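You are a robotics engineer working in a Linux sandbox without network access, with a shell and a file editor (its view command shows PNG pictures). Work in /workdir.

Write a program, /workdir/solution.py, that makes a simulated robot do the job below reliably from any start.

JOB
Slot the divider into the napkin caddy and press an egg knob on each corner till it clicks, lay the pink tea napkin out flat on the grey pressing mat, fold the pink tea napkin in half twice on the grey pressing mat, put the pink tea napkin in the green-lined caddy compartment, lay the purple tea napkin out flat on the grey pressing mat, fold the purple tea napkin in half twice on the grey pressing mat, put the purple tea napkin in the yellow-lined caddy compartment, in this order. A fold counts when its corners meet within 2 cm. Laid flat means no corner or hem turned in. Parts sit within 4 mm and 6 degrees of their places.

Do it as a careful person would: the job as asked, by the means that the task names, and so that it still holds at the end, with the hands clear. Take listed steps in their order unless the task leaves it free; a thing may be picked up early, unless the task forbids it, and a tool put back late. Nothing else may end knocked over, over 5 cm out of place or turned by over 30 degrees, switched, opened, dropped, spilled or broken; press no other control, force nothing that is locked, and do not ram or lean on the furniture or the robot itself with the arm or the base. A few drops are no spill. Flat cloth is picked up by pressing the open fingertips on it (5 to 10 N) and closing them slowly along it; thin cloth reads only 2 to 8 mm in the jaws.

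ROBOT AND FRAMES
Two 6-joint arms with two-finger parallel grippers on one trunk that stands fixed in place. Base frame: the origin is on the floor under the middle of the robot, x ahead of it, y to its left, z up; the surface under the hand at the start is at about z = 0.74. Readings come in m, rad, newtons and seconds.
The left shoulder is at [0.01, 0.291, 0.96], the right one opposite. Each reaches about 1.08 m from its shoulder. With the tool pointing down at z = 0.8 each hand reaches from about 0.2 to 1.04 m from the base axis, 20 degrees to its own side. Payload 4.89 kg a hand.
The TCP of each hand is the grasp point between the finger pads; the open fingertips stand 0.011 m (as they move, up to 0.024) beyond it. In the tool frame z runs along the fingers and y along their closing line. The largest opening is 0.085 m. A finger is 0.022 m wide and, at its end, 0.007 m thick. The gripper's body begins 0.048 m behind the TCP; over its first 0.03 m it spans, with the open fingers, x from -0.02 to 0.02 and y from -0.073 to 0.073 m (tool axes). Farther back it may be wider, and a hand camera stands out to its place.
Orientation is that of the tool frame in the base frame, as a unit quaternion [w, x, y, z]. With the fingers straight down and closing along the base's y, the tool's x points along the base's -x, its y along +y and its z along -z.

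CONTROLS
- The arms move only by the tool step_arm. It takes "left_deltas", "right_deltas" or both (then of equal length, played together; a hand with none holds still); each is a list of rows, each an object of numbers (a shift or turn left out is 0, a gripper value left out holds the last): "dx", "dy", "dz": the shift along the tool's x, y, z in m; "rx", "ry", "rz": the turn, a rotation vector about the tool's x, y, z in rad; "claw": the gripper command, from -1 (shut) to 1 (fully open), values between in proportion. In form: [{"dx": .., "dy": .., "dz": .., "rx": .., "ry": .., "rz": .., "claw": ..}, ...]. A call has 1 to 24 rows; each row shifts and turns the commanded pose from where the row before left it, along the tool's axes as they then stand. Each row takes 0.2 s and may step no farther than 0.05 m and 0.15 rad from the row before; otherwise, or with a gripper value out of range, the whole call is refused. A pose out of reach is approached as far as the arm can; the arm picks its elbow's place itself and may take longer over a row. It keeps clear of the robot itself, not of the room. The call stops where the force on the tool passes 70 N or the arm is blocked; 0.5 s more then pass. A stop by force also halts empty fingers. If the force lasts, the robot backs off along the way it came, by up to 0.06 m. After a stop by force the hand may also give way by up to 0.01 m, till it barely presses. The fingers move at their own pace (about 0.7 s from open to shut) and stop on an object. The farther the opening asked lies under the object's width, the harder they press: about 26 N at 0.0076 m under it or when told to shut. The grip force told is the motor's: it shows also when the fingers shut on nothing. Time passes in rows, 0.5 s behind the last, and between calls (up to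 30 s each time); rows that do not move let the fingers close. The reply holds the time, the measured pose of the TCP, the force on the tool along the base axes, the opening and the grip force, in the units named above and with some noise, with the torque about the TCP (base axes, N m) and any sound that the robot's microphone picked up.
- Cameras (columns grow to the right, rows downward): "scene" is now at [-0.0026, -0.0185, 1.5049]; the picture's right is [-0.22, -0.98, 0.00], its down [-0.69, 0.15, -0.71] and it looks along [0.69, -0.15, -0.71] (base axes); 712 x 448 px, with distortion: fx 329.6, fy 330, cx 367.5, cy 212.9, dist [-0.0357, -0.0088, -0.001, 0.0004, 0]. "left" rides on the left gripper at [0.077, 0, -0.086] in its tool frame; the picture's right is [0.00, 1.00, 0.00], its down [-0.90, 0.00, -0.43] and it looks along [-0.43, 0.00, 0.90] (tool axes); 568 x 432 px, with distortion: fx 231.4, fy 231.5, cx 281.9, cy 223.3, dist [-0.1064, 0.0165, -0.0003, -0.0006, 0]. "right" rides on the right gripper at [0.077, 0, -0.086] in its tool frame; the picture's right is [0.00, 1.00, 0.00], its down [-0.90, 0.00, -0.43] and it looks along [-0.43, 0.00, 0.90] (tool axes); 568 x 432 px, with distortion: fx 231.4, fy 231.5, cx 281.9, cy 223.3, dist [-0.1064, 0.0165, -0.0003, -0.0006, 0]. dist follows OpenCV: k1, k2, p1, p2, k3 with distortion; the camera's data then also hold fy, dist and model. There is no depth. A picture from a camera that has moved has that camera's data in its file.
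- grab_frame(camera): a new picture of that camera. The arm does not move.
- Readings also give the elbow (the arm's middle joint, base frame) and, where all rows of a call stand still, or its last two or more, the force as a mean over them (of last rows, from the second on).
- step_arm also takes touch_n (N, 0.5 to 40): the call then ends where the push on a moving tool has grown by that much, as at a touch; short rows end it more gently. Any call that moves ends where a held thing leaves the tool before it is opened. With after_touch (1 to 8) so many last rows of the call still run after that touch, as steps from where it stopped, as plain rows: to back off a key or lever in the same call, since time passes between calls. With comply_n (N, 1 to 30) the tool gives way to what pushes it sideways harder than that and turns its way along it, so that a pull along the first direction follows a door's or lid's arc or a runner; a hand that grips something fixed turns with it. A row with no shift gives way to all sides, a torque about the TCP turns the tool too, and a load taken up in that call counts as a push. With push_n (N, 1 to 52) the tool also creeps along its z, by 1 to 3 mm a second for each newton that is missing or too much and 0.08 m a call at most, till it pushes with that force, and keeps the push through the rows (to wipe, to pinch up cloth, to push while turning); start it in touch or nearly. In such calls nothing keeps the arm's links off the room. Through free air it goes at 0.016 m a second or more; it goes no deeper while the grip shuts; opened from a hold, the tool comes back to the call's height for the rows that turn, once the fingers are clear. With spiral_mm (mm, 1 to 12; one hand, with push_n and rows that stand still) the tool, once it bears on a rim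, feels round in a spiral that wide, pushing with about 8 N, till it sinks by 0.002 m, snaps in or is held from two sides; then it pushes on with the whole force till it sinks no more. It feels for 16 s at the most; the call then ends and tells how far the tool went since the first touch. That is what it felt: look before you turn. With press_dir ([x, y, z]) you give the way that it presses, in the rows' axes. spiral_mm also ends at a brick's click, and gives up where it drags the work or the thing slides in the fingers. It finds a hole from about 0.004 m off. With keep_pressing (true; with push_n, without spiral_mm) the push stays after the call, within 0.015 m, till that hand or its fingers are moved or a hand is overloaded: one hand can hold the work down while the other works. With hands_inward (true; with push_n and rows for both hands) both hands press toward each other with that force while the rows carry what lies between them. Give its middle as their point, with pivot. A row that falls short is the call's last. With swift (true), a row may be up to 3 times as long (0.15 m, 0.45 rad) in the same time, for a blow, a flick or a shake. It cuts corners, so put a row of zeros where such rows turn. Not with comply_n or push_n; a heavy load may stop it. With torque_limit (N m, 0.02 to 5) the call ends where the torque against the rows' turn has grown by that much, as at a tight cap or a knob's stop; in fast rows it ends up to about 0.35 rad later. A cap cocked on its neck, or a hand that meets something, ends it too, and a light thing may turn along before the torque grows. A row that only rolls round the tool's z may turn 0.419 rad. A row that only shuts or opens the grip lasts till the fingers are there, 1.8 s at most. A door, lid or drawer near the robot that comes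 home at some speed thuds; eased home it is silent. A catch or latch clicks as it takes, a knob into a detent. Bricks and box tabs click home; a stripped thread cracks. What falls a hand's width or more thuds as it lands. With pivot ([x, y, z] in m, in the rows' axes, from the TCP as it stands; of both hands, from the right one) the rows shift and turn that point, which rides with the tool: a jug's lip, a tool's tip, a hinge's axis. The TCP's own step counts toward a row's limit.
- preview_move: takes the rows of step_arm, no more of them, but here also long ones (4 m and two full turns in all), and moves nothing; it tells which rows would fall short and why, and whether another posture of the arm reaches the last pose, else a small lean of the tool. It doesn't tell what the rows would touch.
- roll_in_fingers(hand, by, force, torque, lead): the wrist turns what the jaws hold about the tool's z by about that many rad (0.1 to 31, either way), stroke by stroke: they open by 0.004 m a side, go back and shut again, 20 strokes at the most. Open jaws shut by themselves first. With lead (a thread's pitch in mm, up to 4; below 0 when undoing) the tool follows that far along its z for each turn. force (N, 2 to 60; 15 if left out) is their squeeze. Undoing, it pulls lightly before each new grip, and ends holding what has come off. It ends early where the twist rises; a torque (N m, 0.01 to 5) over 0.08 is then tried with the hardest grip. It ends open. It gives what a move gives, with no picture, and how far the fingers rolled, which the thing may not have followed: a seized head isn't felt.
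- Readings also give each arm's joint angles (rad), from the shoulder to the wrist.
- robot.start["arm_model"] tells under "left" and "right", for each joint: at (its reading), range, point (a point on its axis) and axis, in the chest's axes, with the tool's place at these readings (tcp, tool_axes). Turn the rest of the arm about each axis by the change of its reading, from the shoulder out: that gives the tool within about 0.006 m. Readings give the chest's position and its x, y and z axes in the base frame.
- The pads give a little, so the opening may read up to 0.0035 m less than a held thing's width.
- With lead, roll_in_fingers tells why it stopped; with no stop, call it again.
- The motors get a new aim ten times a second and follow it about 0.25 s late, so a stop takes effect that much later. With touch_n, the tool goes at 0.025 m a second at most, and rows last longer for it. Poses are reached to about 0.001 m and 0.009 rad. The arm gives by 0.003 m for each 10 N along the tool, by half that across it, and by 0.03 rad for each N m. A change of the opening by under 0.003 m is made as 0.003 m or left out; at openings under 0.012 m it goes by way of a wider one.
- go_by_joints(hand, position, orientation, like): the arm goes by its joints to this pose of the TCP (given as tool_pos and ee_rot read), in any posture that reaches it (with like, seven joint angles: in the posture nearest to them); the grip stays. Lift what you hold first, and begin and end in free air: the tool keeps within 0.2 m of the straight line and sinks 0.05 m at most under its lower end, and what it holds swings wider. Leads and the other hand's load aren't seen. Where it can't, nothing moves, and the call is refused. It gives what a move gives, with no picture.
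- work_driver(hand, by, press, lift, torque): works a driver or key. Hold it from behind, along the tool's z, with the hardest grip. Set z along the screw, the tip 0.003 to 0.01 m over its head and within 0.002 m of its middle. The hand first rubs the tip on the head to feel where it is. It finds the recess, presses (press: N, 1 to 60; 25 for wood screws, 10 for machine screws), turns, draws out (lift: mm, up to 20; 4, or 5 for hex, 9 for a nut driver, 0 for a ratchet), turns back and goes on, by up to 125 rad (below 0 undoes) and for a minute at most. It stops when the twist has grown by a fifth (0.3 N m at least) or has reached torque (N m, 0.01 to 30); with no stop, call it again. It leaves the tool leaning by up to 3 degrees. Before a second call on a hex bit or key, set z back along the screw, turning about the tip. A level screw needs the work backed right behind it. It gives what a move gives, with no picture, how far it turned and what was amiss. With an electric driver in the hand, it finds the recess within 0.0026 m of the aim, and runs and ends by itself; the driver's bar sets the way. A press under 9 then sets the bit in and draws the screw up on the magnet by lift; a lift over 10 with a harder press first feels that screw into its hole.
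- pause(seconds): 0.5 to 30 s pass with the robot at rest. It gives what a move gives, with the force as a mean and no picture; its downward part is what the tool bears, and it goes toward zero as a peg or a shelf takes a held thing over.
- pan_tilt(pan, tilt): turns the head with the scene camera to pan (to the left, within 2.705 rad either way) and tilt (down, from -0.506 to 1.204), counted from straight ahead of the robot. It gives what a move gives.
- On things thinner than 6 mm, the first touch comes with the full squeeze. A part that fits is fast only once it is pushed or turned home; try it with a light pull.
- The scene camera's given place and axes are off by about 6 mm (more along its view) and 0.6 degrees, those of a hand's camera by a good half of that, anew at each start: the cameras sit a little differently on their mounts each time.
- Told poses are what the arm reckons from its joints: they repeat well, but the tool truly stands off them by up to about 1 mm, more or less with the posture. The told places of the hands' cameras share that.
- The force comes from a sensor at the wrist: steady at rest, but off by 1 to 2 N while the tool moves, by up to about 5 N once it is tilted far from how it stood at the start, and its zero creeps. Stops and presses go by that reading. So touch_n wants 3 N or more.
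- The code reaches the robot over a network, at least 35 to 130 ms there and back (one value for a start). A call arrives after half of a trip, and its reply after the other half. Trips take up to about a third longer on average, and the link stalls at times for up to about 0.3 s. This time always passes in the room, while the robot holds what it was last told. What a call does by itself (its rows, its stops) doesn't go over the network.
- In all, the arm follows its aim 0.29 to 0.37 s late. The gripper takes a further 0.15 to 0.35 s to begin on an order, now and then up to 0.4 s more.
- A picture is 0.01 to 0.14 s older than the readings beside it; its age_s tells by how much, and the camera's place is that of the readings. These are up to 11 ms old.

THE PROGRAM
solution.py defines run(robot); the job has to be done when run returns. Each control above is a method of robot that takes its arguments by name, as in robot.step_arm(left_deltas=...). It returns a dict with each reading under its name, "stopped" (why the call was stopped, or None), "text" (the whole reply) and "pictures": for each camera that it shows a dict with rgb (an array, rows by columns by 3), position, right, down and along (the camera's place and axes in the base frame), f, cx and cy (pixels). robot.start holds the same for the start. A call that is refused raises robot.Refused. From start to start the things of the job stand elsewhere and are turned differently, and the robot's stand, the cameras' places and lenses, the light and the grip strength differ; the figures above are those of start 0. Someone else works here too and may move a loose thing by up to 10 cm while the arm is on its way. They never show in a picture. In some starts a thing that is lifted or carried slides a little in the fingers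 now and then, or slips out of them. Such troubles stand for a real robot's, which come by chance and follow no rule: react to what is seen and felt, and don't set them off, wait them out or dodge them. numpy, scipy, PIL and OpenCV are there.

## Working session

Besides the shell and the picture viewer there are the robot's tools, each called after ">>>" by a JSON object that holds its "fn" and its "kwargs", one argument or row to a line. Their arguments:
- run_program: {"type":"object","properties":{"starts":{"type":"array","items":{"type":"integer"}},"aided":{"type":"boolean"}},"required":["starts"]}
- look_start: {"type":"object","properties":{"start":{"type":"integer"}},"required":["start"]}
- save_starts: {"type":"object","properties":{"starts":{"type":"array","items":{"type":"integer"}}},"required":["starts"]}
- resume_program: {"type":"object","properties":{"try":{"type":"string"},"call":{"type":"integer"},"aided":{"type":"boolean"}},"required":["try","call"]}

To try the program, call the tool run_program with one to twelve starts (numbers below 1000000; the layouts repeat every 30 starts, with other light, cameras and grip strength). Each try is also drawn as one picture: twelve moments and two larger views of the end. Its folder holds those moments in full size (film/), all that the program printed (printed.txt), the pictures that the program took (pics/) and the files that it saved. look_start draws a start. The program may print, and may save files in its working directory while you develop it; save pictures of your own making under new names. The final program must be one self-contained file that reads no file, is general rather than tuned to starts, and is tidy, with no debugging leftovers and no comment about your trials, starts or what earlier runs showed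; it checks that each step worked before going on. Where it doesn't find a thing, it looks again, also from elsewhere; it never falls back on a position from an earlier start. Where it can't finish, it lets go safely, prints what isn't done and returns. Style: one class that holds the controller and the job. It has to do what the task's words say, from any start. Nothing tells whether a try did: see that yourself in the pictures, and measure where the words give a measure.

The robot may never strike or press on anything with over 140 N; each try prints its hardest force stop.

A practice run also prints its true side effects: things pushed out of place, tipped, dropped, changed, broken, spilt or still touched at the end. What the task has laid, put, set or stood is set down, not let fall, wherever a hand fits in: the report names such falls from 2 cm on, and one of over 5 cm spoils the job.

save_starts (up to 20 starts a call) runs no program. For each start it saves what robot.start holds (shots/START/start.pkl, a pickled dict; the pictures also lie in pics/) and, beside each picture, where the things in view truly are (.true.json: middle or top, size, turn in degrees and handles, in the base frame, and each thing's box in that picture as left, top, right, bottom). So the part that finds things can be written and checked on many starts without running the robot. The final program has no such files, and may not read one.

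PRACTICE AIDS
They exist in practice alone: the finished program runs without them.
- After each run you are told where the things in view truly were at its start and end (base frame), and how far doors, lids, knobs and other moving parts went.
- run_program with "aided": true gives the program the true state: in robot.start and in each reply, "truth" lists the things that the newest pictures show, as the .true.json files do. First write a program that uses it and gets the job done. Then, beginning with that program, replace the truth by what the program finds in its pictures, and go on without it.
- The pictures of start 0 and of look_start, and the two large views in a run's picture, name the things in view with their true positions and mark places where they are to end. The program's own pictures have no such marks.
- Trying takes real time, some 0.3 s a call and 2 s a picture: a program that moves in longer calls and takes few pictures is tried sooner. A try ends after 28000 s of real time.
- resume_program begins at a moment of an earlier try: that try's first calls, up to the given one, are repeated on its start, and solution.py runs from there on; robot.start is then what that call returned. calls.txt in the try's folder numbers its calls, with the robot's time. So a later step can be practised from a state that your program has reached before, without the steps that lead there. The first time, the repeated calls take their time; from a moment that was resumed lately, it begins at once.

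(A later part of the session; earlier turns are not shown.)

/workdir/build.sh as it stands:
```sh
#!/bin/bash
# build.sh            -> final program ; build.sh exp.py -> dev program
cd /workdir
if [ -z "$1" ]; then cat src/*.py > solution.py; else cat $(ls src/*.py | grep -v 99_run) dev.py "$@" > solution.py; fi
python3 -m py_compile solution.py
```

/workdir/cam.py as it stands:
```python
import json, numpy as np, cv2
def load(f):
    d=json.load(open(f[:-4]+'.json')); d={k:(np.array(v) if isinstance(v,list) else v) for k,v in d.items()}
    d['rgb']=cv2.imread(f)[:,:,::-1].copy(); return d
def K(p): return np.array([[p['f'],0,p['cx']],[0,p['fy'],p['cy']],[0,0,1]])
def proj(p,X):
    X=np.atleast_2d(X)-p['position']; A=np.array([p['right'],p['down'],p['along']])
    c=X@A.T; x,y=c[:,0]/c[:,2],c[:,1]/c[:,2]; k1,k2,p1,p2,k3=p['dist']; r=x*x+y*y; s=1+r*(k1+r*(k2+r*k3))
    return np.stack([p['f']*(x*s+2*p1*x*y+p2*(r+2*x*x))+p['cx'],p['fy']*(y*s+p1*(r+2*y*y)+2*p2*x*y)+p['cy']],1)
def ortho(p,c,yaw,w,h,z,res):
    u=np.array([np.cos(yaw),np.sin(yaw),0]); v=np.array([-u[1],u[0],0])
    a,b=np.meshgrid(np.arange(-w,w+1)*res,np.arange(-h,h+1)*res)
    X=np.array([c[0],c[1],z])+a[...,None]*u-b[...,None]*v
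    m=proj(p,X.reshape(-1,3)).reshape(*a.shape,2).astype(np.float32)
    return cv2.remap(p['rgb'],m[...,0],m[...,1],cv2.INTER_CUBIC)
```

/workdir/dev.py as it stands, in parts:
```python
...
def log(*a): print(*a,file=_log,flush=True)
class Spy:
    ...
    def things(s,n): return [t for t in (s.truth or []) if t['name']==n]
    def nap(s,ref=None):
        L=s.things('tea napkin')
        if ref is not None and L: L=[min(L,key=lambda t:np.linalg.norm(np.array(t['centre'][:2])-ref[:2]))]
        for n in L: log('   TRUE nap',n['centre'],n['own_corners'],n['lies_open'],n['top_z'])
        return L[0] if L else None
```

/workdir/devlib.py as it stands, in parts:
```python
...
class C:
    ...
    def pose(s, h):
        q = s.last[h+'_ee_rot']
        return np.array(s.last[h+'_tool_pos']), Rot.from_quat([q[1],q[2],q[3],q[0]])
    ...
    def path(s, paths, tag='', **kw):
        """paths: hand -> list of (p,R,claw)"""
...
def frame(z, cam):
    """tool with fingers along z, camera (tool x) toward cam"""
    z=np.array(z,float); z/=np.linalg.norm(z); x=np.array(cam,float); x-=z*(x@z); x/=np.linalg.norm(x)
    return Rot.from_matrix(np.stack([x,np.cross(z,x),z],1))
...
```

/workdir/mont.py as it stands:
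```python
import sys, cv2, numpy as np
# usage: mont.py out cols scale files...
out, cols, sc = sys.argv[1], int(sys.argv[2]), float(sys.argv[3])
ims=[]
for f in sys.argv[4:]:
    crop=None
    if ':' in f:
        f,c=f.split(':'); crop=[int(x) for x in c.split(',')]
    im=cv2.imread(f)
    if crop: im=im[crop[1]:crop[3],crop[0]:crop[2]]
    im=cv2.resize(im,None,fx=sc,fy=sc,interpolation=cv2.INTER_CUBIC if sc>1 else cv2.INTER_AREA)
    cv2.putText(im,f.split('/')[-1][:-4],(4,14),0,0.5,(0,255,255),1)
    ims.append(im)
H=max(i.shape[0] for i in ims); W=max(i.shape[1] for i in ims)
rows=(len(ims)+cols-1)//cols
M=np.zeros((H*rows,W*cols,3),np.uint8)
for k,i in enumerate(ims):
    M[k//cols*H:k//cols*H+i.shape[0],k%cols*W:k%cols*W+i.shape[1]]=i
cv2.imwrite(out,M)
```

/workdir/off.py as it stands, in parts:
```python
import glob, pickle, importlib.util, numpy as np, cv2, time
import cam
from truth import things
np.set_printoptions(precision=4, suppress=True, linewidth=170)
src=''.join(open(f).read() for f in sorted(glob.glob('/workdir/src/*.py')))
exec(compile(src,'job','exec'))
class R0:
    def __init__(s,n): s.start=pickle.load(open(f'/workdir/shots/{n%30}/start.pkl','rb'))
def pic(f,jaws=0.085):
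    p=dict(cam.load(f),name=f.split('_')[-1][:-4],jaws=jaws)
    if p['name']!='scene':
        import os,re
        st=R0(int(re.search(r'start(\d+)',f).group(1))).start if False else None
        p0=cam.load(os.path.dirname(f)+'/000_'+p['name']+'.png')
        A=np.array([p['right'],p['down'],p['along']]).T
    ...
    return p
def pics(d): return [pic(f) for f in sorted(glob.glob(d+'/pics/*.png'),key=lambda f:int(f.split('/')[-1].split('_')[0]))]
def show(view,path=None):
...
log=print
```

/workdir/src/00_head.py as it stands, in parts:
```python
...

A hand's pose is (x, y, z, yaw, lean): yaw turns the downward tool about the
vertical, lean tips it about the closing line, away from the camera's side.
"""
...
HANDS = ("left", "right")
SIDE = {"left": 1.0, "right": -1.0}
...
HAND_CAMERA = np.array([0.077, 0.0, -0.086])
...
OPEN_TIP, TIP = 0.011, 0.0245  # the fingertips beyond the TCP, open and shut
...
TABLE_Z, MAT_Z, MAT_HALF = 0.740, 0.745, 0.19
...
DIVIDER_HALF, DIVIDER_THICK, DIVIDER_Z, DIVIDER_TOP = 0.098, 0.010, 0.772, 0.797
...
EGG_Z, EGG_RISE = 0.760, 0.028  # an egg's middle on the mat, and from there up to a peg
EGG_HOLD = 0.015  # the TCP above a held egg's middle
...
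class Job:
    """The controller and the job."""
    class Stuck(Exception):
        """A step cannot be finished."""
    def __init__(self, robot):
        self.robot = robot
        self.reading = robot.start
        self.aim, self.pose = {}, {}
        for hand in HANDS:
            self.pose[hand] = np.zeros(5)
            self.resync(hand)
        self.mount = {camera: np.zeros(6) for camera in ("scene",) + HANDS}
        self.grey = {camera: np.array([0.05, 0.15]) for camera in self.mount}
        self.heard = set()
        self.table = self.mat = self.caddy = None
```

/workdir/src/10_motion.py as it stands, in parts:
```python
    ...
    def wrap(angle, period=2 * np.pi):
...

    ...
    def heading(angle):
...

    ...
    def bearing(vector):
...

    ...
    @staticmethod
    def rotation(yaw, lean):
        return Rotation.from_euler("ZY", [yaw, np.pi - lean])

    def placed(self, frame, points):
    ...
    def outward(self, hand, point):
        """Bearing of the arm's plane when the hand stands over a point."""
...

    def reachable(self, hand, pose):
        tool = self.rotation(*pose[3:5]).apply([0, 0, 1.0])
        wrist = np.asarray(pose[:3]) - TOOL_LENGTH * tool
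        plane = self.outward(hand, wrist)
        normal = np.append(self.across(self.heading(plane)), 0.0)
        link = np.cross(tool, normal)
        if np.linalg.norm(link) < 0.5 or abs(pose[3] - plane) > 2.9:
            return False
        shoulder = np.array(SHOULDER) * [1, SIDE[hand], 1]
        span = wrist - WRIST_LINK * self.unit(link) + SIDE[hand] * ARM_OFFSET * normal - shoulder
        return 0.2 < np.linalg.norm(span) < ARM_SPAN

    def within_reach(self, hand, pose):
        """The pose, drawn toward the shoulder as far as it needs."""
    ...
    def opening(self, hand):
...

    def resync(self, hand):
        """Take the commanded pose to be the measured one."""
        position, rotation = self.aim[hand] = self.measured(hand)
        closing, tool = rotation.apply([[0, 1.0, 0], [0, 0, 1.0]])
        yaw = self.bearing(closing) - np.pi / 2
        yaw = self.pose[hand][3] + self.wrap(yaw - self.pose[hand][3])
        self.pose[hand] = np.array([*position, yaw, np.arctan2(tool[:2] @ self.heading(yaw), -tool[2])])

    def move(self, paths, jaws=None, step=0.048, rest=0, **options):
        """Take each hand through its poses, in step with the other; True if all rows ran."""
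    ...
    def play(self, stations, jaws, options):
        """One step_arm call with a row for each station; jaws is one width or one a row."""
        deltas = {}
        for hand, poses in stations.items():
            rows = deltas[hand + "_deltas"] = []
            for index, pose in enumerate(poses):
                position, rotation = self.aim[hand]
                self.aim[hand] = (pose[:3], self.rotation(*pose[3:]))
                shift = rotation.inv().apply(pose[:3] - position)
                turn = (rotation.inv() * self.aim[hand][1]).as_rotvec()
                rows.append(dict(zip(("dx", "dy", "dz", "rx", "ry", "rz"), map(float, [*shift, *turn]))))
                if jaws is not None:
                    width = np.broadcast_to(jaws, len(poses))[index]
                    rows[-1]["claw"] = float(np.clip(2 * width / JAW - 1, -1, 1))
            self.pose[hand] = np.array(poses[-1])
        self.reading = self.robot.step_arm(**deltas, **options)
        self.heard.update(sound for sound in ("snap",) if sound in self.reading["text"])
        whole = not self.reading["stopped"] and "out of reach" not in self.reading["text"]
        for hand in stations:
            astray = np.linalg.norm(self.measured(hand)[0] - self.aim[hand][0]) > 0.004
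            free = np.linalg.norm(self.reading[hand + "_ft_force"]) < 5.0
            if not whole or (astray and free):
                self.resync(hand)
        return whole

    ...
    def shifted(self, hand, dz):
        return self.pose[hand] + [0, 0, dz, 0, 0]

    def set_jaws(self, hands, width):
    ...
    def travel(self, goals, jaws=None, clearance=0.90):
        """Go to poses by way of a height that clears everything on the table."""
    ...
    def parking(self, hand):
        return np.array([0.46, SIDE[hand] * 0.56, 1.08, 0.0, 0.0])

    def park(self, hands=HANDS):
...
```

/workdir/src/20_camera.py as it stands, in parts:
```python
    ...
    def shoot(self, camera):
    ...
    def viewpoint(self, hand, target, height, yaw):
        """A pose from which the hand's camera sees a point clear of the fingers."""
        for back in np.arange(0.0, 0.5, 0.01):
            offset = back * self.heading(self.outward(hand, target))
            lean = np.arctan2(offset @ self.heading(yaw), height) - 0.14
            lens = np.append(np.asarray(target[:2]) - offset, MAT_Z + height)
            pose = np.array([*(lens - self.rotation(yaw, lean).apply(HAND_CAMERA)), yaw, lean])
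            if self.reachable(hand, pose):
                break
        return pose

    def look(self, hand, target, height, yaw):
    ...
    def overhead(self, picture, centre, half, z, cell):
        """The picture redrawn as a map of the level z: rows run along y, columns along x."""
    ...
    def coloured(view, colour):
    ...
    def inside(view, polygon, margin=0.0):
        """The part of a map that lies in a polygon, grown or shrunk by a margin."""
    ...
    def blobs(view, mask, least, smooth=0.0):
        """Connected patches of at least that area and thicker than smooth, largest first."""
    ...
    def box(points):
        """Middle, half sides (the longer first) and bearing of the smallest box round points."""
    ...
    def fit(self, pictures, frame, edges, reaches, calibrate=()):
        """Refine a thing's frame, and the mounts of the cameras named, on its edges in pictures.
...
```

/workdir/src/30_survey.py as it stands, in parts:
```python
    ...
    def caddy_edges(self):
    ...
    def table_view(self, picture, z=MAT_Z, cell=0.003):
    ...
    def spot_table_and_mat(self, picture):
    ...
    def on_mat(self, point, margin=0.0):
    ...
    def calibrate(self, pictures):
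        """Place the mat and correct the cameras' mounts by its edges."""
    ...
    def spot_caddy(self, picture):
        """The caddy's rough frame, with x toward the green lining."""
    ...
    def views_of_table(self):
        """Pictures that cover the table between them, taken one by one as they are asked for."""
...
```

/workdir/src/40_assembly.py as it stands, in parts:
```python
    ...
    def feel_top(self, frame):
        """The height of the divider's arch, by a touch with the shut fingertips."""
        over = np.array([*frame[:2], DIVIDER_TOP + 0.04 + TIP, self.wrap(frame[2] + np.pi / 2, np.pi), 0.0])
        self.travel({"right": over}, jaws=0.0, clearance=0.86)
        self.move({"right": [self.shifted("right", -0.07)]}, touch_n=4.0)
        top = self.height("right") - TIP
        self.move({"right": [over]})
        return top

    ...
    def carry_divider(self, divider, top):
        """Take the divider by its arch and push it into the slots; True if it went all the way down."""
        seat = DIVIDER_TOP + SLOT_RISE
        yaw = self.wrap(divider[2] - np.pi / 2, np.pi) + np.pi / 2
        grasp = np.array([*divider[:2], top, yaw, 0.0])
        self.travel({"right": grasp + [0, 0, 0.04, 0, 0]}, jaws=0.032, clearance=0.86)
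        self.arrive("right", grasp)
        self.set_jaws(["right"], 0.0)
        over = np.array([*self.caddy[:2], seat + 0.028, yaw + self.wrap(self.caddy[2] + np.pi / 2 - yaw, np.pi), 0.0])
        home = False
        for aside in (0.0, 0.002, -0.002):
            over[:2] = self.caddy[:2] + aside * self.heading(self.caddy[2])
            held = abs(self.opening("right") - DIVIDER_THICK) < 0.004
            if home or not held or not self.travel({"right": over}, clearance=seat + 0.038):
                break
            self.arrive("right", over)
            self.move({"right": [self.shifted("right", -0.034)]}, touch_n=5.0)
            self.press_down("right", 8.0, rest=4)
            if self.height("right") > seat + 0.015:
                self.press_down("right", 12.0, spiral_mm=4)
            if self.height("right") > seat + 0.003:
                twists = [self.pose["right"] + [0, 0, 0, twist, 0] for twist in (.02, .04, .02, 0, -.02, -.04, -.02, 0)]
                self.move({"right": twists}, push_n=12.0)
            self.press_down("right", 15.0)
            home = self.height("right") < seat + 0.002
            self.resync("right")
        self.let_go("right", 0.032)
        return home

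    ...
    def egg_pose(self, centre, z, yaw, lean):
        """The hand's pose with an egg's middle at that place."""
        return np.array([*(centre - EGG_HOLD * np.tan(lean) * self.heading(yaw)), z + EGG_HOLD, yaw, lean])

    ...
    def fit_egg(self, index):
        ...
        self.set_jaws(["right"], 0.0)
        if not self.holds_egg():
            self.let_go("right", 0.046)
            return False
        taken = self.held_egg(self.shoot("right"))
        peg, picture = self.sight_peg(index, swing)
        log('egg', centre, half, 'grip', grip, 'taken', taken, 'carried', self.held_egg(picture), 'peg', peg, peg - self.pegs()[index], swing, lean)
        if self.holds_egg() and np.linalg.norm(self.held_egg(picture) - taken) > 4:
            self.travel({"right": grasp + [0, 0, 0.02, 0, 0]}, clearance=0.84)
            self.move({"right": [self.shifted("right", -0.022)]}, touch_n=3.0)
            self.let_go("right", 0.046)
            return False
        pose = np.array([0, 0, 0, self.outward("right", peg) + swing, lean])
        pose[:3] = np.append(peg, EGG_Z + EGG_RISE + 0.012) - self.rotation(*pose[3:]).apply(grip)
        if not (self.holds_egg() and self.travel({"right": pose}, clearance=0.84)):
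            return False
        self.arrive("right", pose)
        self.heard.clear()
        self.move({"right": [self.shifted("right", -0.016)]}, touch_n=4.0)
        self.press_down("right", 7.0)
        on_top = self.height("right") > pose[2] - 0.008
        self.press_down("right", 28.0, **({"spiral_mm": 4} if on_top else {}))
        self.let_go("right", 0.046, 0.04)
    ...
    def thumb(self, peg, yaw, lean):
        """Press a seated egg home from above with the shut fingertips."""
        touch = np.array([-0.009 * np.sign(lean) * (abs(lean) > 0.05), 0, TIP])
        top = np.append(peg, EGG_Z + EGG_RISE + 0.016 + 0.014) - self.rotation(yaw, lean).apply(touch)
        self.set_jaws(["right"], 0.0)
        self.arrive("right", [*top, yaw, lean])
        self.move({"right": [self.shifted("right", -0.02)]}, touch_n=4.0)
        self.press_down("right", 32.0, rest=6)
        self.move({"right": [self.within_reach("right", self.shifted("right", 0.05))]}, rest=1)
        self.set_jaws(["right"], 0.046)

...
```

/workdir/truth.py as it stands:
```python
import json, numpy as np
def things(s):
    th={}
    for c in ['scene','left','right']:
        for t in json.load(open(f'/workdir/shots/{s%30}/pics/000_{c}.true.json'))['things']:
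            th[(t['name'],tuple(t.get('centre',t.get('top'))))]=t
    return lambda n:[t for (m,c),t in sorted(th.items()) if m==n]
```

```bash
cd /workdir
python3 - <<'EOF'
s=open('/workdir/src/00_head.py').read()
s=s.replace('''A hand's pose is (x, y, z, yaw, lean): yaw turns the downward tool about the
vertical, lean tips it about the closing line, away from the camera's side.''','''A hand's pose is (x, y, z, yaw, lean, roll): yaw turns the downward tool about
the vertical, lean tips the fingers away from the camera's side, and roll tips
them along their closing line. A frame is (x, y, yaw) on the table.''')
s=s.replace("np.zeros(5)","np.zeros(6)")
s=s.replace('''    def rotation(yaw, lean):
        return Rotation.from_euler("ZY", [yaw, np.pi - lean])
''','''    def rotation(yaw, lean, roll=0.0):
        return Rotation.from_euler("ZXY", [yaw, roll, np.pi - lean])

    @staticmethod
    def posed(place, z, yaw, lean=0.0, roll=0.0):
        return np.array([place[0], place[1], z, yaw, lean, roll])

    @staticmethod
    def raised(pose, dz):
        return pose + [0, 0, dz, 0, 0, 0]
''')
s=s.replace("self.rotation(*pose[3:5])","self.rotation(*pose[3:])")
open('/workdir/src/00_head.py','w').write(s)
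s=open('/workdir/src/10_motion.py').read()
s=s.replace('''        self.pose[hand] = np.array([*position, yaw, np.arctan2(tool[:2] @ self.heading(yaw), -tool[2])])
''','''        roll = np.arcsin(closing[2])
        lean = np.arctan2(tool[:2] @ self.heading(yaw), -tool[2] / np.cos(roll))
        self.pose[hand] = np.array([*position, yaw, lean, roll])
''')
s=s.replace("return self.pose[hand] + [0, 0, dz, 0, 0]","return self.raised(self.pose[hand], dz)")
s=s.replace("return np.array([0.46, SIDE[hand] * 0.56, 1.08, 0.0, 0.0])","return self.posed((0.46, SIDE[hand] * 0.56), 1.08, 0.0)")
open('/workdir/src/10_motion.py','w').write(s)
s=open('/workdir/src/20_camera.py').read()
s=s.replace("apply(HAND_CAMERA)), yaw, lean])","apply(HAND_CAMERA)), yaw, lean, 0.0])")
open('/workdir/src/20_camera.py','w').write(s)
s=open('/workdir/src/40_assembly.py').read()
s=s.replace("over = np.array([*frame[:2], DIVIDER_TOP + 0.04 + TIP, self.wrap(frame[2] + np.pi / 2, np.pi), 0.0])","over = self.posed(frame, DIVIDER_TOP + 0.04 + TIP, self.wrap(frame[2] + np.pi / 2, np.pi))")
s=s.replace("grasp = np.array([*divider[:2], top, yaw, 0.0])","grasp = self.posed(divider, top, yaw)")
s=s.replace("grasp + [0, 0, 0.04, 0, 0]","self.raised(grasp, 0.04)").replace("grasp + [0, 0, 0.02, 0, 0]","self.raised(grasp, 0.02)")
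s=s.replace("over = np.array([*self.caddy[:2], seat + 0.028, yaw + self.wrap(self.caddy[2] + np.pi / 2 - yaw, np.pi), 0.0])","over = self.posed(self.caddy, seat + 0.028, yaw + self.wrap(self.caddy[2] + np.pi / 2 - yaw, np.pi))")
s=s.replace('''                twists = [self.pose["right"] + [0, 0, 0, twist, 0] for twist in (.02, .04, .02, 0, -.02, -.04, -.02, 0)]
                self.move({"right": twists}, push_n=12.0)''','''                twists = np.outer([1, 2, 1, 0, -1, -2, -1, 0], [0, 0, 0, 0.02, 0, 0])
                self.move({"right": self.pose["right"] + twists}, push_n=12.0)''')
s=s.replace("return np.array([*(centre - EGG_HOLD * np.tan(lean) * self.heading(yaw)), z + EGG_HOLD, yaw, lean])","return self.posed(centre - EGG_HOLD * np.tan(lean) * self.heading(yaw), z + EGG_HOLD, yaw, lean)")
s=s.replace('''        pose = np.array([0, 0, 0, self.outward("right", peg) + swing, lean])
        pose[:3] = np.append(peg, EGG_Z + EGG_RISE + 0.012) - self.rotation(*pose[3:]).apply(grip)
''','''        pose = self.posed(peg, EGG_Z + EGG_RISE + 0.012, self.outward("right", peg) + swing, lean)
        pose[:3] -= self.rotation(*pose[3:]).apply(grip)
''')
s=s.replace("[*top, yaw, lean]","[*top, yaw, lean, 0.0]")
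open('/workdir/src/40_assembly.py','w').write(s)
EOF
grep -n "0, 0, 0\]\|, 0\.0\])" src/*.py
cat > t3.py <<'EOF'
from off import *
rows=set()
for s in range(30):
    g=things(s); m=np.array(g('grey pressing mat')[0]['top'][:2]); L=np.array([.06,.42]); R=np.array([.06,-.42])
    n=[np.array(t['centre'][:2])-m for t in g('tea napkin')]
    c=np.array(g('napkin caddy')[0]['centre'][:2])
    print(s,m,'L far-left %.2f R far-right %.2f | L near-left %.2f R near-right %.2f'%tuple(np.linalg.norm(m+o-S) for o,S in (([.13,.13],L),([.13,-.13],R),([-.13,.13],L),([-.13,-.13],R))),'caddy',(c-m).round(2),g('napkin caddy')[0]['yaw'])
EOF
python3 t3.py
```

```text
src/20_camera.py:15:            pose = np.array([*(lens - self.rotation(yaw, lean).apply(HAND_CAMERA)), yaw, lean, 0.0])
src/40_assembly.py:226:        self.arrive("right", [*top, yaw, lean, 0.0])
0 [ 0.703 -0.308] L far-left 0.98 R far-right 0.77 | L near-left 0.79 R near-right 0.51 caddy [ 0.1  -0.38] 112.0
1 [ 0.553 -0.058] L far-left 0.71 R far-right 0.66 | L near-left 0.50 R near-right 0.43 caddy [ 0.18 -0.35] 103.0
2 [ 0.603 -0.008] L far-left 0.74 R far-right 0.73 | L near-left 0.51 R near-right 0.50 caddy [ 0.1  -0.33] -97.0
3 [ 0.553 -0.108] L far-left 0.74 R far-right 0.65 | L near-left 0.54 R near-right 0.41 caddy [ 0.09 -0.38] -108.0
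4 [ 0.553 -0.108] L far-left 0.74 R far-right 0.65 | L near-left 0.54 R near-right 0.41 caddy [ 0.12 -0.32] -91.0
5 [ 0.603 -0.058] L far-left 0.76 R far-right 0.71 | L near-left 0.54 R near-right 0.47 caddy [ 0.02 -0.35] -102.0
6 [ 0.653 -0.108] L far-left 0.83 R far-right 0.75 | L near-left 0.61 R near-right 0.50 caddy [ 0.08 -0.34] -95.0
7 [ 0.653 -0.058] L far-left 0.80 R far-right 0.76 | L near-left 0.58 R near-right 0.52 caddy [ 0.05 -0.35] 103.0
8 [ 0.753 -0.008] L far-left 0.88 R far-right 0.87 | L near-left 0.64 R near-right 0.63 caddy [ 0.09 -0.39] 92.0
9 [ 0.703 -0.058] L far-left 0.85 R far-right 0.81 | L near-left 0.62 R near-right 0.56 caddy [ 0.1  -0.38] -99.0
10 [ 0.703 -0.058] L far-left 0.85 R far-right 0.81 | L near-left 0.62 R near-right 0.56 caddy [ 0.06 -0.33] -99.0
11 [ 0.603 -0.008] L far-left 0.74 R far-right 0.73 | L near-left 0.51 R near-right 0.50 caddy [ 0.06 -0.35] -95.0
12 [0.653 0.042] L far-left 0.76 R far-right 0.80 | L near-left 0.53 R near-right 0.57 caddy [ 0.02 -0.39] -66.0
13 [ 0.753 -0.158] L far-left 0.94 R far-right 0.83 | L near-left 0.72 R near-right 0.58 caddy [ 0.14 -0.31] -81.0
14 [0.703 0.042] L far-left 0.81 R far-right 0.84 | L near-left 0.57 R near-right 0.61 caddy [ 0.09 -0.4 ] -108.0
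15 [ 0.653 -0.108] L far-left 0.83 R far-right 0.75 | L near-left 0.61 R near-right 0.50 caddy [ 0.04 -0.32] -85.0
16 [ 0.603 -0.158] L far-left 0.81 R far-right 0.69 | L near-left 0.61 R near-right 0.43 caddy [ 0.03 -0.38] 82.0
17 [ 0.553 -0.008] L far-left 0.69 R far-right 0.68 | L near-left 0.47 R near-right 0.46 caddy [ 0.02 -0.32] -94.0
18 [ 0.553 -0.158] L far-left 0.77 R far-right 0.64 | L near-left 0.58 R near-right 0.39 caddy [ 0.05 -0.33] 78.0
19 [ 0.653 -0.008] L far-left 0.78 R far-right 0.78 | L near-left 0.55 R near-right 0.54 caddy [ 0.11 -0.37] 92.0
20 [ 0.603 -0.108] L far-left 0.78 R far-right 0.70 | L near-left 0.57 R near-right 0.45 caddy [ 0.04 -0.4 ] -87.0
21 [ 0.603 -0.108] L far-left 0.78 R far-right 0.70 | L near-left 0.57 R near-right 0.45 caddy [ 0.04 -0.39] -113.0
22 [ 0.653 -0.108] L far-left 0.83 R far-right 0.75 | L near-left 0.61 R near-right 0.50 caddy [ 0.06 -0.39] 104.0
23 [ 0.553 -0.058] L far-left 0.71 R far-right 0.66 | L near-left 0.50 R near-right 0.43 caddy [ 0.05 -0.38] -66.0
24 [ 0.653 -0.158] L far-left 0.85 R far-right 0.73 | L near-left 0.64 R near-right 0.48 caddy [ 0.11 -0.4 ] 92.0
25 [ 0.603 -0.158] L far-left 0.81 R far-right 0.69 | L near-left 0.61 R near-right 0.43 caddy [ 0.05 -0.4 ] 92.0
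26 [ 0.553 -0.008] L far-left 0.69 R far-right 0.68 | L near-left 0.47 R near-right 0.46 caddy [ 0.07 -0.42] -91.0
27 [0.653 0.042] L far-left 0.76 R far-right 0.80 | L near-left 0.53 R near-right 0.57 caddy [ 0.1  -0.34] 94.0
28 [ 0.753 -0.108] L far-left 0.91 R far-right 0.84 | L near-left 0.69 R near-right 0.59 caddy [ 0.1  -0.37] -68.0
29 [ 0.603 -0.008] L far-left 0.74 R far-right 0.73 | L near-left 0.51 R near-right 0.50 caddy [ 0.12 -0.38] -111.0
```

```bash
cd /workdir && cat > src/50_cloth.py <<'EOF'
    # ------------------------------------------------------- seeing napkins

    def napkin_outline(self, picture, colour):
        """A napkin's outline in a picture, anticlockwise, and whether all of it is in view; or None."""
        view = self.table_view(picture, cell=0.004)
        patches = self.blobs(view, self.coloured(view, colour) & self.inside(view, self.table, -0.01), 0.004, 0.012)
        if not patches:
            return None
        view = self.overhead(picture, view["xy"][patches[0]].mean(axis=0), 0.3, MAT_Z, 0.001)
        patches = self.blobs(view, self.coloured(view, colour) & self.inside(view, self.table, 0.01), 0.003, 0.003)
        if not patches:
            return None
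        patch = patches[0].astype(np.uint8)
        contour = cv2.findContours(patch, cv2.RETR_EXTERNAL, cv2.CHAIN_APPROX_NONE)[0][0][::-1, 0]
        whole = view["seen"][cv2.dilate(patch, np.ones((7, 7), np.uint8)) > 0].all()
        return view["xy"][contour[:, 1], contour[:, 0]], whole

    def see_napkin(self, colour, near):
        """A napkin's whole outline from above."""
        def guesses():
            yield near
            for picture in self.views_of_table():
                found = self.napkin_outline(picture, colour)
                yield found and self.box(found[0])[0]

        for guess in guesses():
            for height in () if guess is None else (0.42, 0.5, 0.58):
                hand = "left" if guess[1] > -0.05 else "right"
                self.park([other for other in HANDS if other != hand])
                found = self.napkin_outline(self.look(hand, guess, height, self.outward(hand, guess)), colour)
                if found is None:
                    break
                if found[1]:
                    return found[0]
                guess = self.box(found[0])[0]
        raise self.Stuck(f"the {colour} napkin was not found")

    def vertices(self, outline, tolerance=0.005):
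        """The outline's bends: their places, inner angles and outward bisectors."""
        points = cv2.approxPolyDP(outline.astype(np.float32), tolerance, True)[:, 0].astype(float)
        while True:
            ahead = np.roll(points, -1, axis=0) - points
            bearings = np.arctan2(ahead[:, 1], ahead[:, 0])
            turns = self.wrap(bearings - np.roll(bearings, 1))
            slightest = np.abs(turns).argmin()
            if abs(turns[slightest]) > 0.25 or len(points) < 4:
                return points, np.pi - turns, bearings - turns / 2 - np.pi / 2
            points = np.delete(points, slightest, axis=0)

    # ----------------------------------------------------- handling napkins

    def reaching(self, hand, place, z, yaw, level=False):
        """The pose with the shut fingertips at a place, tipped outward no more than reach needs, or None.
        With level, both fingertips stay at one height."""
        turn = self.outward(hand, place) - yaw
        way = np.array([np.sign(np.cos(turn)), 0.0]) if level else self.heading(turn)
        for tilt in np.arange(0.0, 0.55 if level else 1.2, 0.05):
            pose = self.posed(place, z, yaw, *(tilt * way))
            pose[:3] -= self.rotation(*pose[3:]).apply([0, 0, TIP])
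            if self.reachable(hand, pose) and self.reachable(hand, self.raised(pose, -0.01)):
                return pose
        return None

    def fingertips(self, hand):
        return self.pose[hand][:3] + self.rotation(*self.pose[hand][3:]).apply([0, 0, TIP])

    def floor(self, place):
        return MAT_Z if self.on_mat(place) else TABLE_Z

    def pinch(self, poses, width=0.022, force=7.0):
        """Press the open fingertips on cloth and shut them along it; True if every hand got some."""
        self.travel({hand: self.raised(pose, 0.03) for hand, pose in poses.items()}, width, 0.84)
        self.move({hand: [self.raised(pose, 0.003)] for hand, pose in poses.items()}, step=0.015)
        still = {hand: [self.pose[hand]] for hand in poses}
        self.move(still, rest=1, push_n=force)
        self.move(still, [width * 0.7, width * 0.35, 0.0], rest=2, push_n=force)
        self.move({hand: [self.raised(pose, 0.012)] for hand, pose in poses.items()}, step=0.01)
        return self.holding(poses)

    def holding(self, hands):
        return all(self.opening(hand) > 0.0005 for hand in hands)

    def carry(self, tracks, step=0.03):
        """Take the fingertips through waypoints (x, y, z, yaw); True if all hands still hold their cloth."""
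        paths = {hand: [self.reaching(hand, point, *point[2:]) for point in track] for hand, track in tracks.items()}
        return self.move(paths, step=step, rest=1) and self.holding(tracks)

    def release(self, hands, width=0.03):
        self.set_jaws(hands, width)
        self.move({hand: [self.within_reach(hand, self.shifted(hand, 0.06))] for hand in hands}, step=0.02)

EOF
cat > mkcal.py <<'EOF'
# mkcal.py -> cal.py : calibrations of assembly runs, for resumed experiments
from off import *
import sys, re, os
out={}
if os.path.exists('cal.py'): exec(open('cal.py').read()); out=CAL
for d in sys.argv[1:]:
    s=int(d.split('start')[1]); P=pics(d)[3:]; j=Job(R0(s)); j.spot_table_and_mat(P[0]); j.calibrate(P[:7])
    fr,m=j.fit([P[11]],j.spot_caddy(P[11]),j.caddy_edges(),(0.025,0.01,0.005))
    out[s]=dict(mat=j.mat.tolist(),table=j.table.tolist(),caddy=fr.tolist(),mount={k:v.tolist() for k,v in j.mount.items()},grey={k:v.tolist() for k,v in j.grey.items()}); print(s,j.mat,fr,m,j.table.round(2).tolist())
open('cal.py','w').write('CAL='+repr(out)+'''
def calibrated(j,s):
    c=CAL[s]
    j.mat,j.table,j.caddy=(np.array(c[k]) for k in ('mat','table','caddy'))
    j.mount={k:np.array(v) for k,v in c['mount'].items()}; j.grey={k:np.array(v) for k,v in c['grey'].items()}
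    return j
''')
EOF
python3 mkcal.py runs/014_start{7,13,28}; sed -i 's/dev.py "\$@"/dev.py cal.py "$@"/' build.sh
cat > e5.py <<'EOF'
def run(robot):
    r=Spy(robot); j=calibrated(Job(r),7)
    o=j.see_napkin('pink',j.mat[:2]+[-0.11,0.34]); r.nap(o.mean(0))
    P,A,B=j.vertices(o); log(np.column_stack([P,np.degrees(A),np.degrees(B)]))
    c=o.mean(0); k=np.argmax(np.linalg.norm(P-c,axis=1)*(A<2.0))
    place=P[k]-0.024*j.heading(B[k]); out=j.outward('left',place); yaw=out+j.wrap(B[k]-out,np.pi)
    ok=j.pinch({'left':j.reaching('left',place,j.floor(place),yaw,True)}); log('pinch',ok)
    E=j.mat[:2]+[-0.04,0.30]; y2=yaw+j.wrap(np.pi/2-B[k])
    if abs(y2-out)>2.6: y2-=np.sign(y2)*2*np.pi
    j.carry({'left':[[*place,1.17,yaw],[*(E-[0,0.5]),1.17,y2]]},0.045); j.shoot('scene')
    j.carry({'left':[[*E,0.752,y2]]}); j.release(['left'])
    o=j.see_napkin('pink',E-[0,0.2]); r.nap(o.mean(0))
    P,A,B=j.vertices(o); log(np.column_stack([P,np.degrees(A),np.degrees(B)]))
EOF
./build.sh e5.py
```

```text
7 [ 0.653  -0.0574 -0.0027] [ 0.7046 -0.4069  0.2283] 270 [[0.4099999964237213, 0.4699999988079071], [0.4099999964237213, -0.6800000071525574], [1.1100000143051147, -0.6800000071525574], [1.100000023841858, 0.47999998927116394]]
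13 [ 0.7528 -0.1582 -0.0021] [ 0.8943 -0.4652 -2.9839] 241 [[0.5299999713897705, -0.75], [1.2100000381469727, -0.75], [1.2100000381469727, 0.4000000059604645], [0.5299999713897705, 0.4000000059604645]]
28 [ 0.7523 -0.1068  0.0013] [ 0.8501 -0.4741 -2.7623] 239 [[0.5199999809265137, 0.41999998688697815], [0.5199999809265137, -0.7099999785423279], [1.190000057220459, -0.7099999785423279], [1.190000057220459, 0.41999998688697815]]
```

>>> {"fn": "resume_program", "kwargs": {
  "try": "014_start7",
  "call": 120,
  "aided": true
}}

```text
start 7: the program crashed; ended at 187 s after 0 calls; force stops 0; side effects: none; picture: runs/015_start7/film.png
truly, at the start (base frame, m): napkin caddy middle [0.704, -0.407, 0.76], turned 103.0 degrees; caddy divider middle [0.697, -0.124, 0.771], turned -79.0 degrees; egg knob middle [0.781, -0.016, 0.76], turned -84.0 degrees; egg knob middle [0.523, 0.014, 0.76], turned 85.0 degrees; egg knob middle [0.519, -0.042, 0.76], turned 164.0 degrees; egg knob middle [0.612, -0.158, 0.76], turned -159.0 degrees; tea napkin middle [0.534, 0.286, 0.762], its own corners [[0.551, 0.381, 0.741], [0.557, 0.276, 0.74], [0.502, 0.181, 0.741], [0.556, 0.292, 0.795]], 18% lying open; grey pressing mat top [0.653, -0.058, 0.745], turned -90.0 degrees; green-lined caddy compartment top [0.798, -0.385, 0.748], turned 103.0 degrees; tea napkin middle [0.823, 0.264, 0.755], its own corners [[0.704, 0.305, 0.751], [0.734, 0.247, 0.747], [0.946, 0.23, 0.741], [0.855, 0.38, 0.744]], 30% lying open; yellow-lined caddy compartment top [0.611, -0.429, 0.748], turned 103.0 degrees
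truly, at the end (base frame, m): napkin caddy middle [0.705, -0.407, 0.76], turned 103.0 degrees; caddy divider middle [0.705, -0.408, 0.778], turned -77.0 degrees; egg knob middle [0.533, -0.534, 0.788], turned -138.0 degrees; egg knob middle [0.915, -0.444, 0.788], turned 43.0 degrees; egg knob middle [0.876, -0.281, 0.788], turned 142.0 degrees; egg knob middle [0.495, -0.37, 0.788], turned 170.0 degrees; tea napkin middle [0.534, 0.286, 0.762], its own corners [[0.551, 0.381, 0.741], [0.557, 0.276, 0.74], [0.502, 0.181, 0.741], [0.556, 0.292, 0.795]], 18% lying open; grey pressing mat top [0.653, -0.058, 0.745], turned -90.0 degrees; green-lined caddy compartment top [0.798, -0.385, 0.748], turned 103.0 degrees; tea napkin middle [0.823, 0.264, 0.755], its own corners [[0.704, 0.305, 0.751], [0.734, 0.247, 0.747], [0.946, 0.23, 0.741], [0.855, 0.38, 0.744]], 30% lying open; yellow-lined caddy compartment top [0.611, -0.429, 0.748], turned 103.0 degrees
Traceback (most recent call last):
  File "solution.py", line 909, in run
    o=j.see_napkin('pink',j.mat[:2]+[-0.11,0.34]); r.nap(o.mean(0))
  File "solution.py", line 812, in see_napkin
    self.park([other for other in HANDS if other != hand])
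    ~~~~~~~~~^^^^^^^^^^^^^^^^^^^^^^^^^^^^^^^^^^^^^^^^^^^^^
  File "solution.py", line 220, in park
    if np.linalg.norm(self.pose[hand] - self.parking(hand)) > 0.02}
                                        ~~~~~~~~~~~~^^^^^^
  File "solution.py", line 216, in parking
    return self.posed((0.46, SIDE[hand] * 0.56), 1.08, 0.0)
           ^^^^^^^^^^
AttributeError: 'Job' object has no attribute 'posed'. Did you mean: 'pose'?
```

```bash
cd /workdir && python3 - <<'EOF'
s=open('/workdir/src/10_motion.py').read()
s=s.replace('''    def rotation(yaw, lean):
        return Rotation.from_euler("ZY", [yaw, np.pi - lean])
''','''    def rotation(yaw, lean, roll=0.0):
        return Rotation.from_euler("ZXY", [yaw, roll, np.pi - lean])

    @staticmethod
    def posed(place, z, yaw, lean=0.0, roll=0.0):
        return np.array([place[0], place[1], z, yaw, lean, roll])

    @staticmethod
    def raised(pose, dz):
        return pose + [0, 0, dz, 0, 0, 0]
''')
s=s.replace("self.rotation(*pose[3:5])","self.rotation(*pose[3:])")
open('/workdir/src/10_motion.py','w').write(s)
EOF
grep -c posed src/10_motion.py; ./build.sh e5.py
cat > fake.py <<'EOF'
# dry run of solution.py against an ideal arm that always returns the start pictures (catches typos)
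import sys, pickle, runpy, numpy as np, os
from scipy.spatial.transform import Rotation
class Fake:
    class Refused(Exception): pass
    def __init__(s,n):
        s.start=pickle.load(open(f'/workdir/shots/{n}/start.pkl','rb')); s.L=dict(s.start); s.L['stopped']=None; s.L['text']=''
    def step_arm(s,**k):
        for h in ('left','right'):
            for row in k.get(h+'_deltas',[]):
                w,x,y,z=s.L[h+'_ee_rot']; R=Rotation.from_quat([x,y,z,w]); d=[row[a] for a in ('dx','dy','dz')]; t=[row[a] for a in ('rx','ry','rz')]
                assert np.linalg.norm(d)<=0.05 and np.linalg.norm(t)<=0.15,(d,t)
                s.L[h+'_tool_pos']=(s.L[h+'_tool_pos']+R.apply(d)).tolist(); q=(R*Rotation.from_rotvec(t)).as_quat(); s.L[h+'_ee_rot']=[q[3],*q[:3]]
                if 'claw' in row: s.L[h+'_opening']=max((row['claw']+1)/2*.085,0.002)
        return dict(s.L)
    def pause(s,**k): return dict(s.L)
    pan_tilt=pause
    def grab_frame(s,camera): return dict(pictures={camera:s.start['pictures']['scene']})
os.chdir('/tmp'); runpy.run_path('/workdir/solution.py')['run'](Fake(int(sys.argv[1])))
EOF
python3 fake.py 7; tail -12 /tmp/log.txt | cut -c1-200
```

```text
2
 [   0.8382    0.3553  106.3505 -223.0505]
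 [   0.8322    0.3003  248.5189 -220.4853]
 [   0.8212    0.2973  214.1413   88.1846]
 [   0.7832    0.3103  138.657  -268.2146]
 [   0.7082    0.2793   54.0645 -184.5753]
 [   0.7212    0.2713  263.1675 -163.1913]
 [   0.7152    0.2583  144.3394 -186.9448]
 [   0.7202    0.2323  100.8855 -129.5572]
 [   0.7592    0.2323  240.4221 -120.2111]
 [   0.7802    0.1953  159.3835 -140.1139]
 [   0.8102    0.1703  156.1398 -117.8755]
 [   0.8452    0.1603  160.8748  -96.3828]]
```

>>> {"fn": "resume_program", "kwargs": {
  "try": "014_start7",
  "call": 120,
  "aided": true
}}

```text
start 7: the program ran to its end; ended at 218 s after 15 calls; force stops 0; side effects: none; picture: runs/016_start7/film.png
truly, at the start (base frame, m): napkin caddy middle [0.704, -0.407, 0.76], turned 103.0 degrees; caddy divider middle [0.697, -0.124, 0.771], turned -79.0 degrees; egg knob middle [0.781, -0.016, 0.76], turned -84.0 degrees; egg knob middle [0.523, 0.014, 0.76], turned 85.0 degrees; egg knob middle [0.519, -0.042, 0.76], turned 164.0 degrees; egg knob middle [0.612, -0.158, 0.76], turned -159.0 degrees; tea napkin middle [0.534, 0.286, 0.762], its own corners [[0.551, 0.381, 0.741], [0.557, 0.276, 0.74], [0.502, 0.181, 0.741], [0.556, 0.292, 0.795]], 18% lying open; grey pressing mat top [0.653, -0.058, 0.745], turned -90.0 degrees; green-lined caddy compartment top [0.798, -0.385, 0.748], turned 103.0 degrees; tea napkin middle [0.823, 0.264, 0.755], its own corners [[0.704, 0.305, 0.751], [0.734, 0.247, 0.747], [0.946, 0.23, 0.741], [0.855, 0.38, 0.744]], 30% lying open; yellow-lined caddy compartment top [0.611, -0.429, 0.748], turned 103.0 degrees
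truly, at the end (base frame, m): napkin caddy middle [0.705, -0.407, 0.76], turned 103.0 degrees; caddy divider middle [0.705, -0.408, 0.778], turned -77.0 degrees; egg knob middle [0.533, -0.534, 0.788], turned -138.0 degrees; egg knob middle [0.915, -0.444, 0.788], turned 43.0 degrees; egg knob middle [0.876, -0.281, 0.788], turned 142.0 degrees; egg knob middle [0.495, -0.37, 0.788], turned 170.0 degrees; tea napkin middle [0.609, 0.084, 0.757], its own corners [[0.583, -0.072, 0.747], [0.597, -0.057, 0.746], [0.684, 0.17, 0.741], [0.632, 0.112, 0.765]], 31% lying open; grey pressing mat top [0.653, -0.058, 0.745], turned -90.0 degrees; green-lined caddy compartment top [0.798, -0.385, 0.748], turned 103.0 degrees; tea napkin middle [0.823, 0.264, 0.755], its own corners [[0.704, 0.305, 0.751], [0.734, 0.247, 0.747], [0.946, 0.23, 0.741], [0.855, 0.38, 0.744]], 30% lying open; yellow-lined caddy compartment top [0.611, -0.429, 0.748], turned 103.0 degrees
```

```bash
cd /workdir; d=$(ls -d runs/* | tail -1); cut -c1-200 $d/log.txt; ls $d/pics/*.png
```

```text
  . t=189.2/2 n10 l p[0.6069, 0.282, 1.0691] f[0.0, 0.3, -0.1] o0.0851 g0  
   TRUE nap [0.534, 0.286, 0.762] [[0.551, 0.381, 0.741], [0.557, 0.276, 0.74], [0.502, 0.181, 0.741], [0.556, 0.292, 0.795]] 0.18 0.8
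[[   0.5037    0.1837   74.9368 -122.1784]
 [   0.5657    0.2067   85.2696  -22.2816]
 [   0.5437    0.2537  234.1383   -1.9855]
 [   0.5487    0.2627  270.1428  -74.126 ]
 [   0.5827    0.2437   92.9982  -75.6966]
 [   0.5997    0.2707  147.8043  -16.0978]
 [   0.5997    0.2907  143.5308   18.2346]
 [   0.5827    0.3137  200.945    25.9967]
 [   0.5727    0.3497  157.6493   26.6996]
 [   0.5517    0.3767  103.4309 -283.8405]
 [   0.5187    0.3617  130.3894 -220.7507]
 [   0.5147    0.3477  250.2405 -231.0657]
 [   0.4847    0.3457  104.2218 -228.2968]
 [   0.4757    0.2967  148.2949 -174.5552]
 [   0.4987    0.2377  196.0073 -166.7063]]
  . t=193.2/5 n11 l p[0.5161, 0.2042, 0.7942] f[0.1, -0.2, 0.5] o0.0217 g0  
  . t=194.3/7 n2 l p[0.5163, 0.2042, 0.7677] f[0.6, -0.2, 0.5] o0.0217 g0  
  . t=195.4/10 n2 l p[0.5167, 0.2041, 0.766] f[0.1, 0.2, 8.1] o0.0220 g1 {'push_n': 7.0} 
  . t=197.9/18 n3 l p[0.5166, 0.204, 0.766] f[0.4, -0.3, 7.2] o0.0018 g29 {'push_n': 7.0} 
  . t=198.7/21 n1 l p[0.5165, 0.2042, 0.7727] f[-0.1, -0.1, -0.1] o0.0018 g30  
pinch True
  . t=204.2/40 n24 l p[0.5791, -0.1152, 1.1896] f[-0.5, 0.1, 0.7] o0.0018 g30  
  . t=206.3/45 n7 l p[0.6062, -0.2509, 1.1884] f[0.0, 0.3, -0.1] o0.0018 g30  
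  . t=211.7/63 n23 l p[0.6129, 0.244, 0.7794] f[-0.3, -0.6, 0.5] o0.0018 g30  
  . t=213.2/65 n1 l p[0.613, 0.244, 0.7793] f[0.0, -0.4, 0.5] o0.0297 g0  
  . t=214.5/66 n3 l p[0.6131, 0.2438, 0.8398] f[0.2, -0.1, -0.5] o0.0297 g0  
  . t=217.6/68 n12 l p[0.6724, 0.0178, 1.0709] f[0.2, 0.5, -0.4] o0.0851 g0  
   TRUE nap [0.609, 0.084, 0.757] [[0.583, -0.072, 0.747], [0.597, -0.057, 0.746], [0.684, 0.17, 0.741], [0.632, 0.112, 0.765]] 0.31 0.779
[[   0.5849   -0.0709   93.0814 -121.4167]
 [   0.6599   -0.0549  114.8001  -45.3575]
 [   0.6719   -0.0019  137.4976    8.4937]
 [   0.6519    0.0331  204.7024   17.3937]
 [   0.6429    0.1351  232.3957  -21.1554]
 [   0.6809    0.1701   85.6372   -0.1719]
 [   0.6219    0.2251  212.9734   30.5229]
 [   0.6149    0.2531   62.8504 -287.389 ]
 [   0.5989    0.2391  152.6679 -215.1481]
 [   0.5379    0.0841  137.3567 -180.1604]
 [   0.5499    0.0531  211.4662 -174.5718]
 [   0.5459    0.0311  135.5354 -168.0726]
 [   0.5649    0.0031  199.0357 -155.3582]]
runs/016_start7/pics/149_left.png
runs/016_start7/pics/159_scene.png
runs/016_start7/pics/165_left.png
```

```bash
cd /workdir && d=runs/016_start7/pics; python3 mont.py tmp/a.png 3 1.5 $d/149_left.png:150,20,430,300 $d/159_scene.png:220,0,540,300 $d/165_left.png:110,0,460,300
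```

```text
(no output)
```

View /workdir/tmp/a.png

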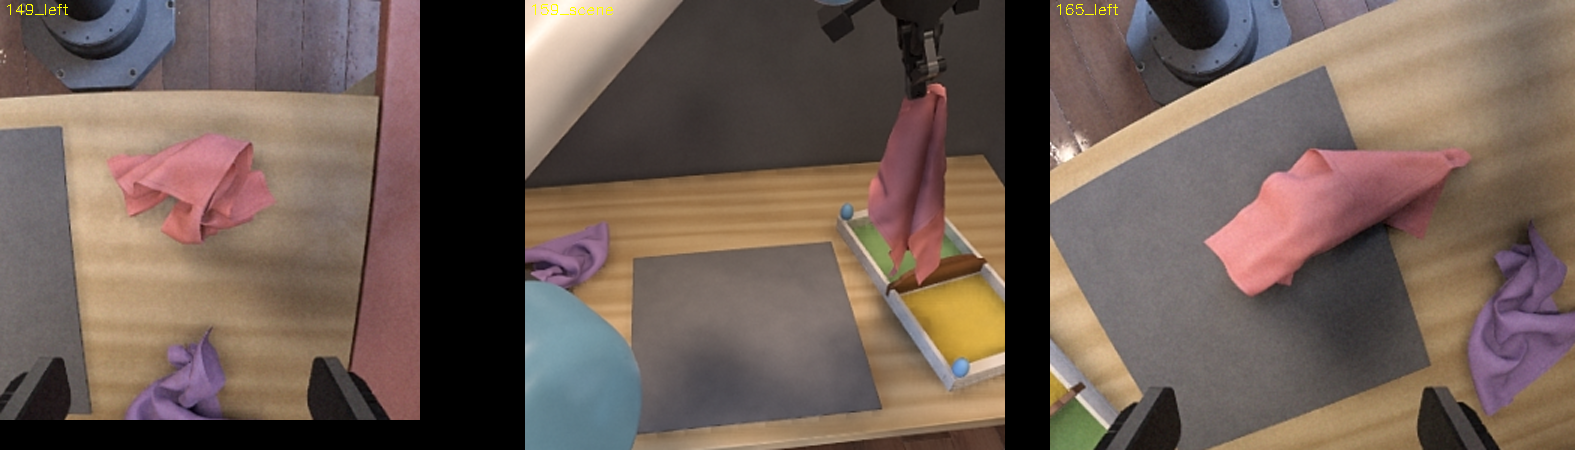

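```bash
cd /workdir && tail -2 runs/016_start7/calls.txt; cat > e5.py <<'EOF'
def show(j,r,near):
    o=j.see_napkin('pink',near); r.nap(o.mean(0))
    P,A,B=j.vertices(o); log(np.column_stack([P,np.degrees(A),np.degrees(B)]).round(3)[A<2.4], 'area',cv2.contourArea(o.astype(np.float32))/.09); return o,P,A,B
def run(robot):
    r=Spy(robot); j=calibrated(Job(r),7)
    picks={'right':(np.array([.5849,-.0709]),np.radians(-121.4)),'left':(np.array([.6809,.1701]),0.0)}
    pl={h:p-0.024*j.heading(b) for h,(p,b) in picks.items()}
    turn=j.wrap(np.pi/2-j.bearing(pl['left']-pl['right']))
    yaw={h:j.outward(h,pl[h])+j.wrap(picks[h][1]-j.outward(h,pl[h]),np.pi) for h in HANDS}
    ok=j.pinch({h:j.reaching(h,pl[h],j.floor(pl[h]),yaw[h],True) for h in HANDS}); log('pinch',ok,yaw,turn)
    d=min(np.linalg.norm(pl['left']-pl['right']),0.24); m=j.mat
    j.carry({h:[[*pl[h],0.90,yaw[h]],[m[0]-0.1,m[1]+SIDE[h]*d/2,1.07,yaw[h]+turn]] for h in HANDS},0.04); j.shoot('scene')
    for w in (0.25,0.26,0.27,0.28,0.29):
        j.move({h:[j.reaching(h,[m[0]-0.1,m[1]+SIDE[h]*w/2],1.07,yaw[h]+turn)] for h in HANDS},rest=3)
        if abs(r.pause(seconds=0.5)['left_ft_force'][1])>3: break
    j.shoot('scene')
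    j.carry({h:[[m[0]-0.22,m[1]+SIDE[h]*w/2,1.05,yaw[h]+turn],[m[0]+0.133,m[1]+SIDE[h]*w/2,0.752,yaw[h]+turn]] for h in HANDS}); j.shoot('scene')
    j.release(HANDS); show(j,r,m[:2])
EOF
./build.sh e5.py
```

```text
134 217.6 s step_arm
135 217.6 s grab_frame
```

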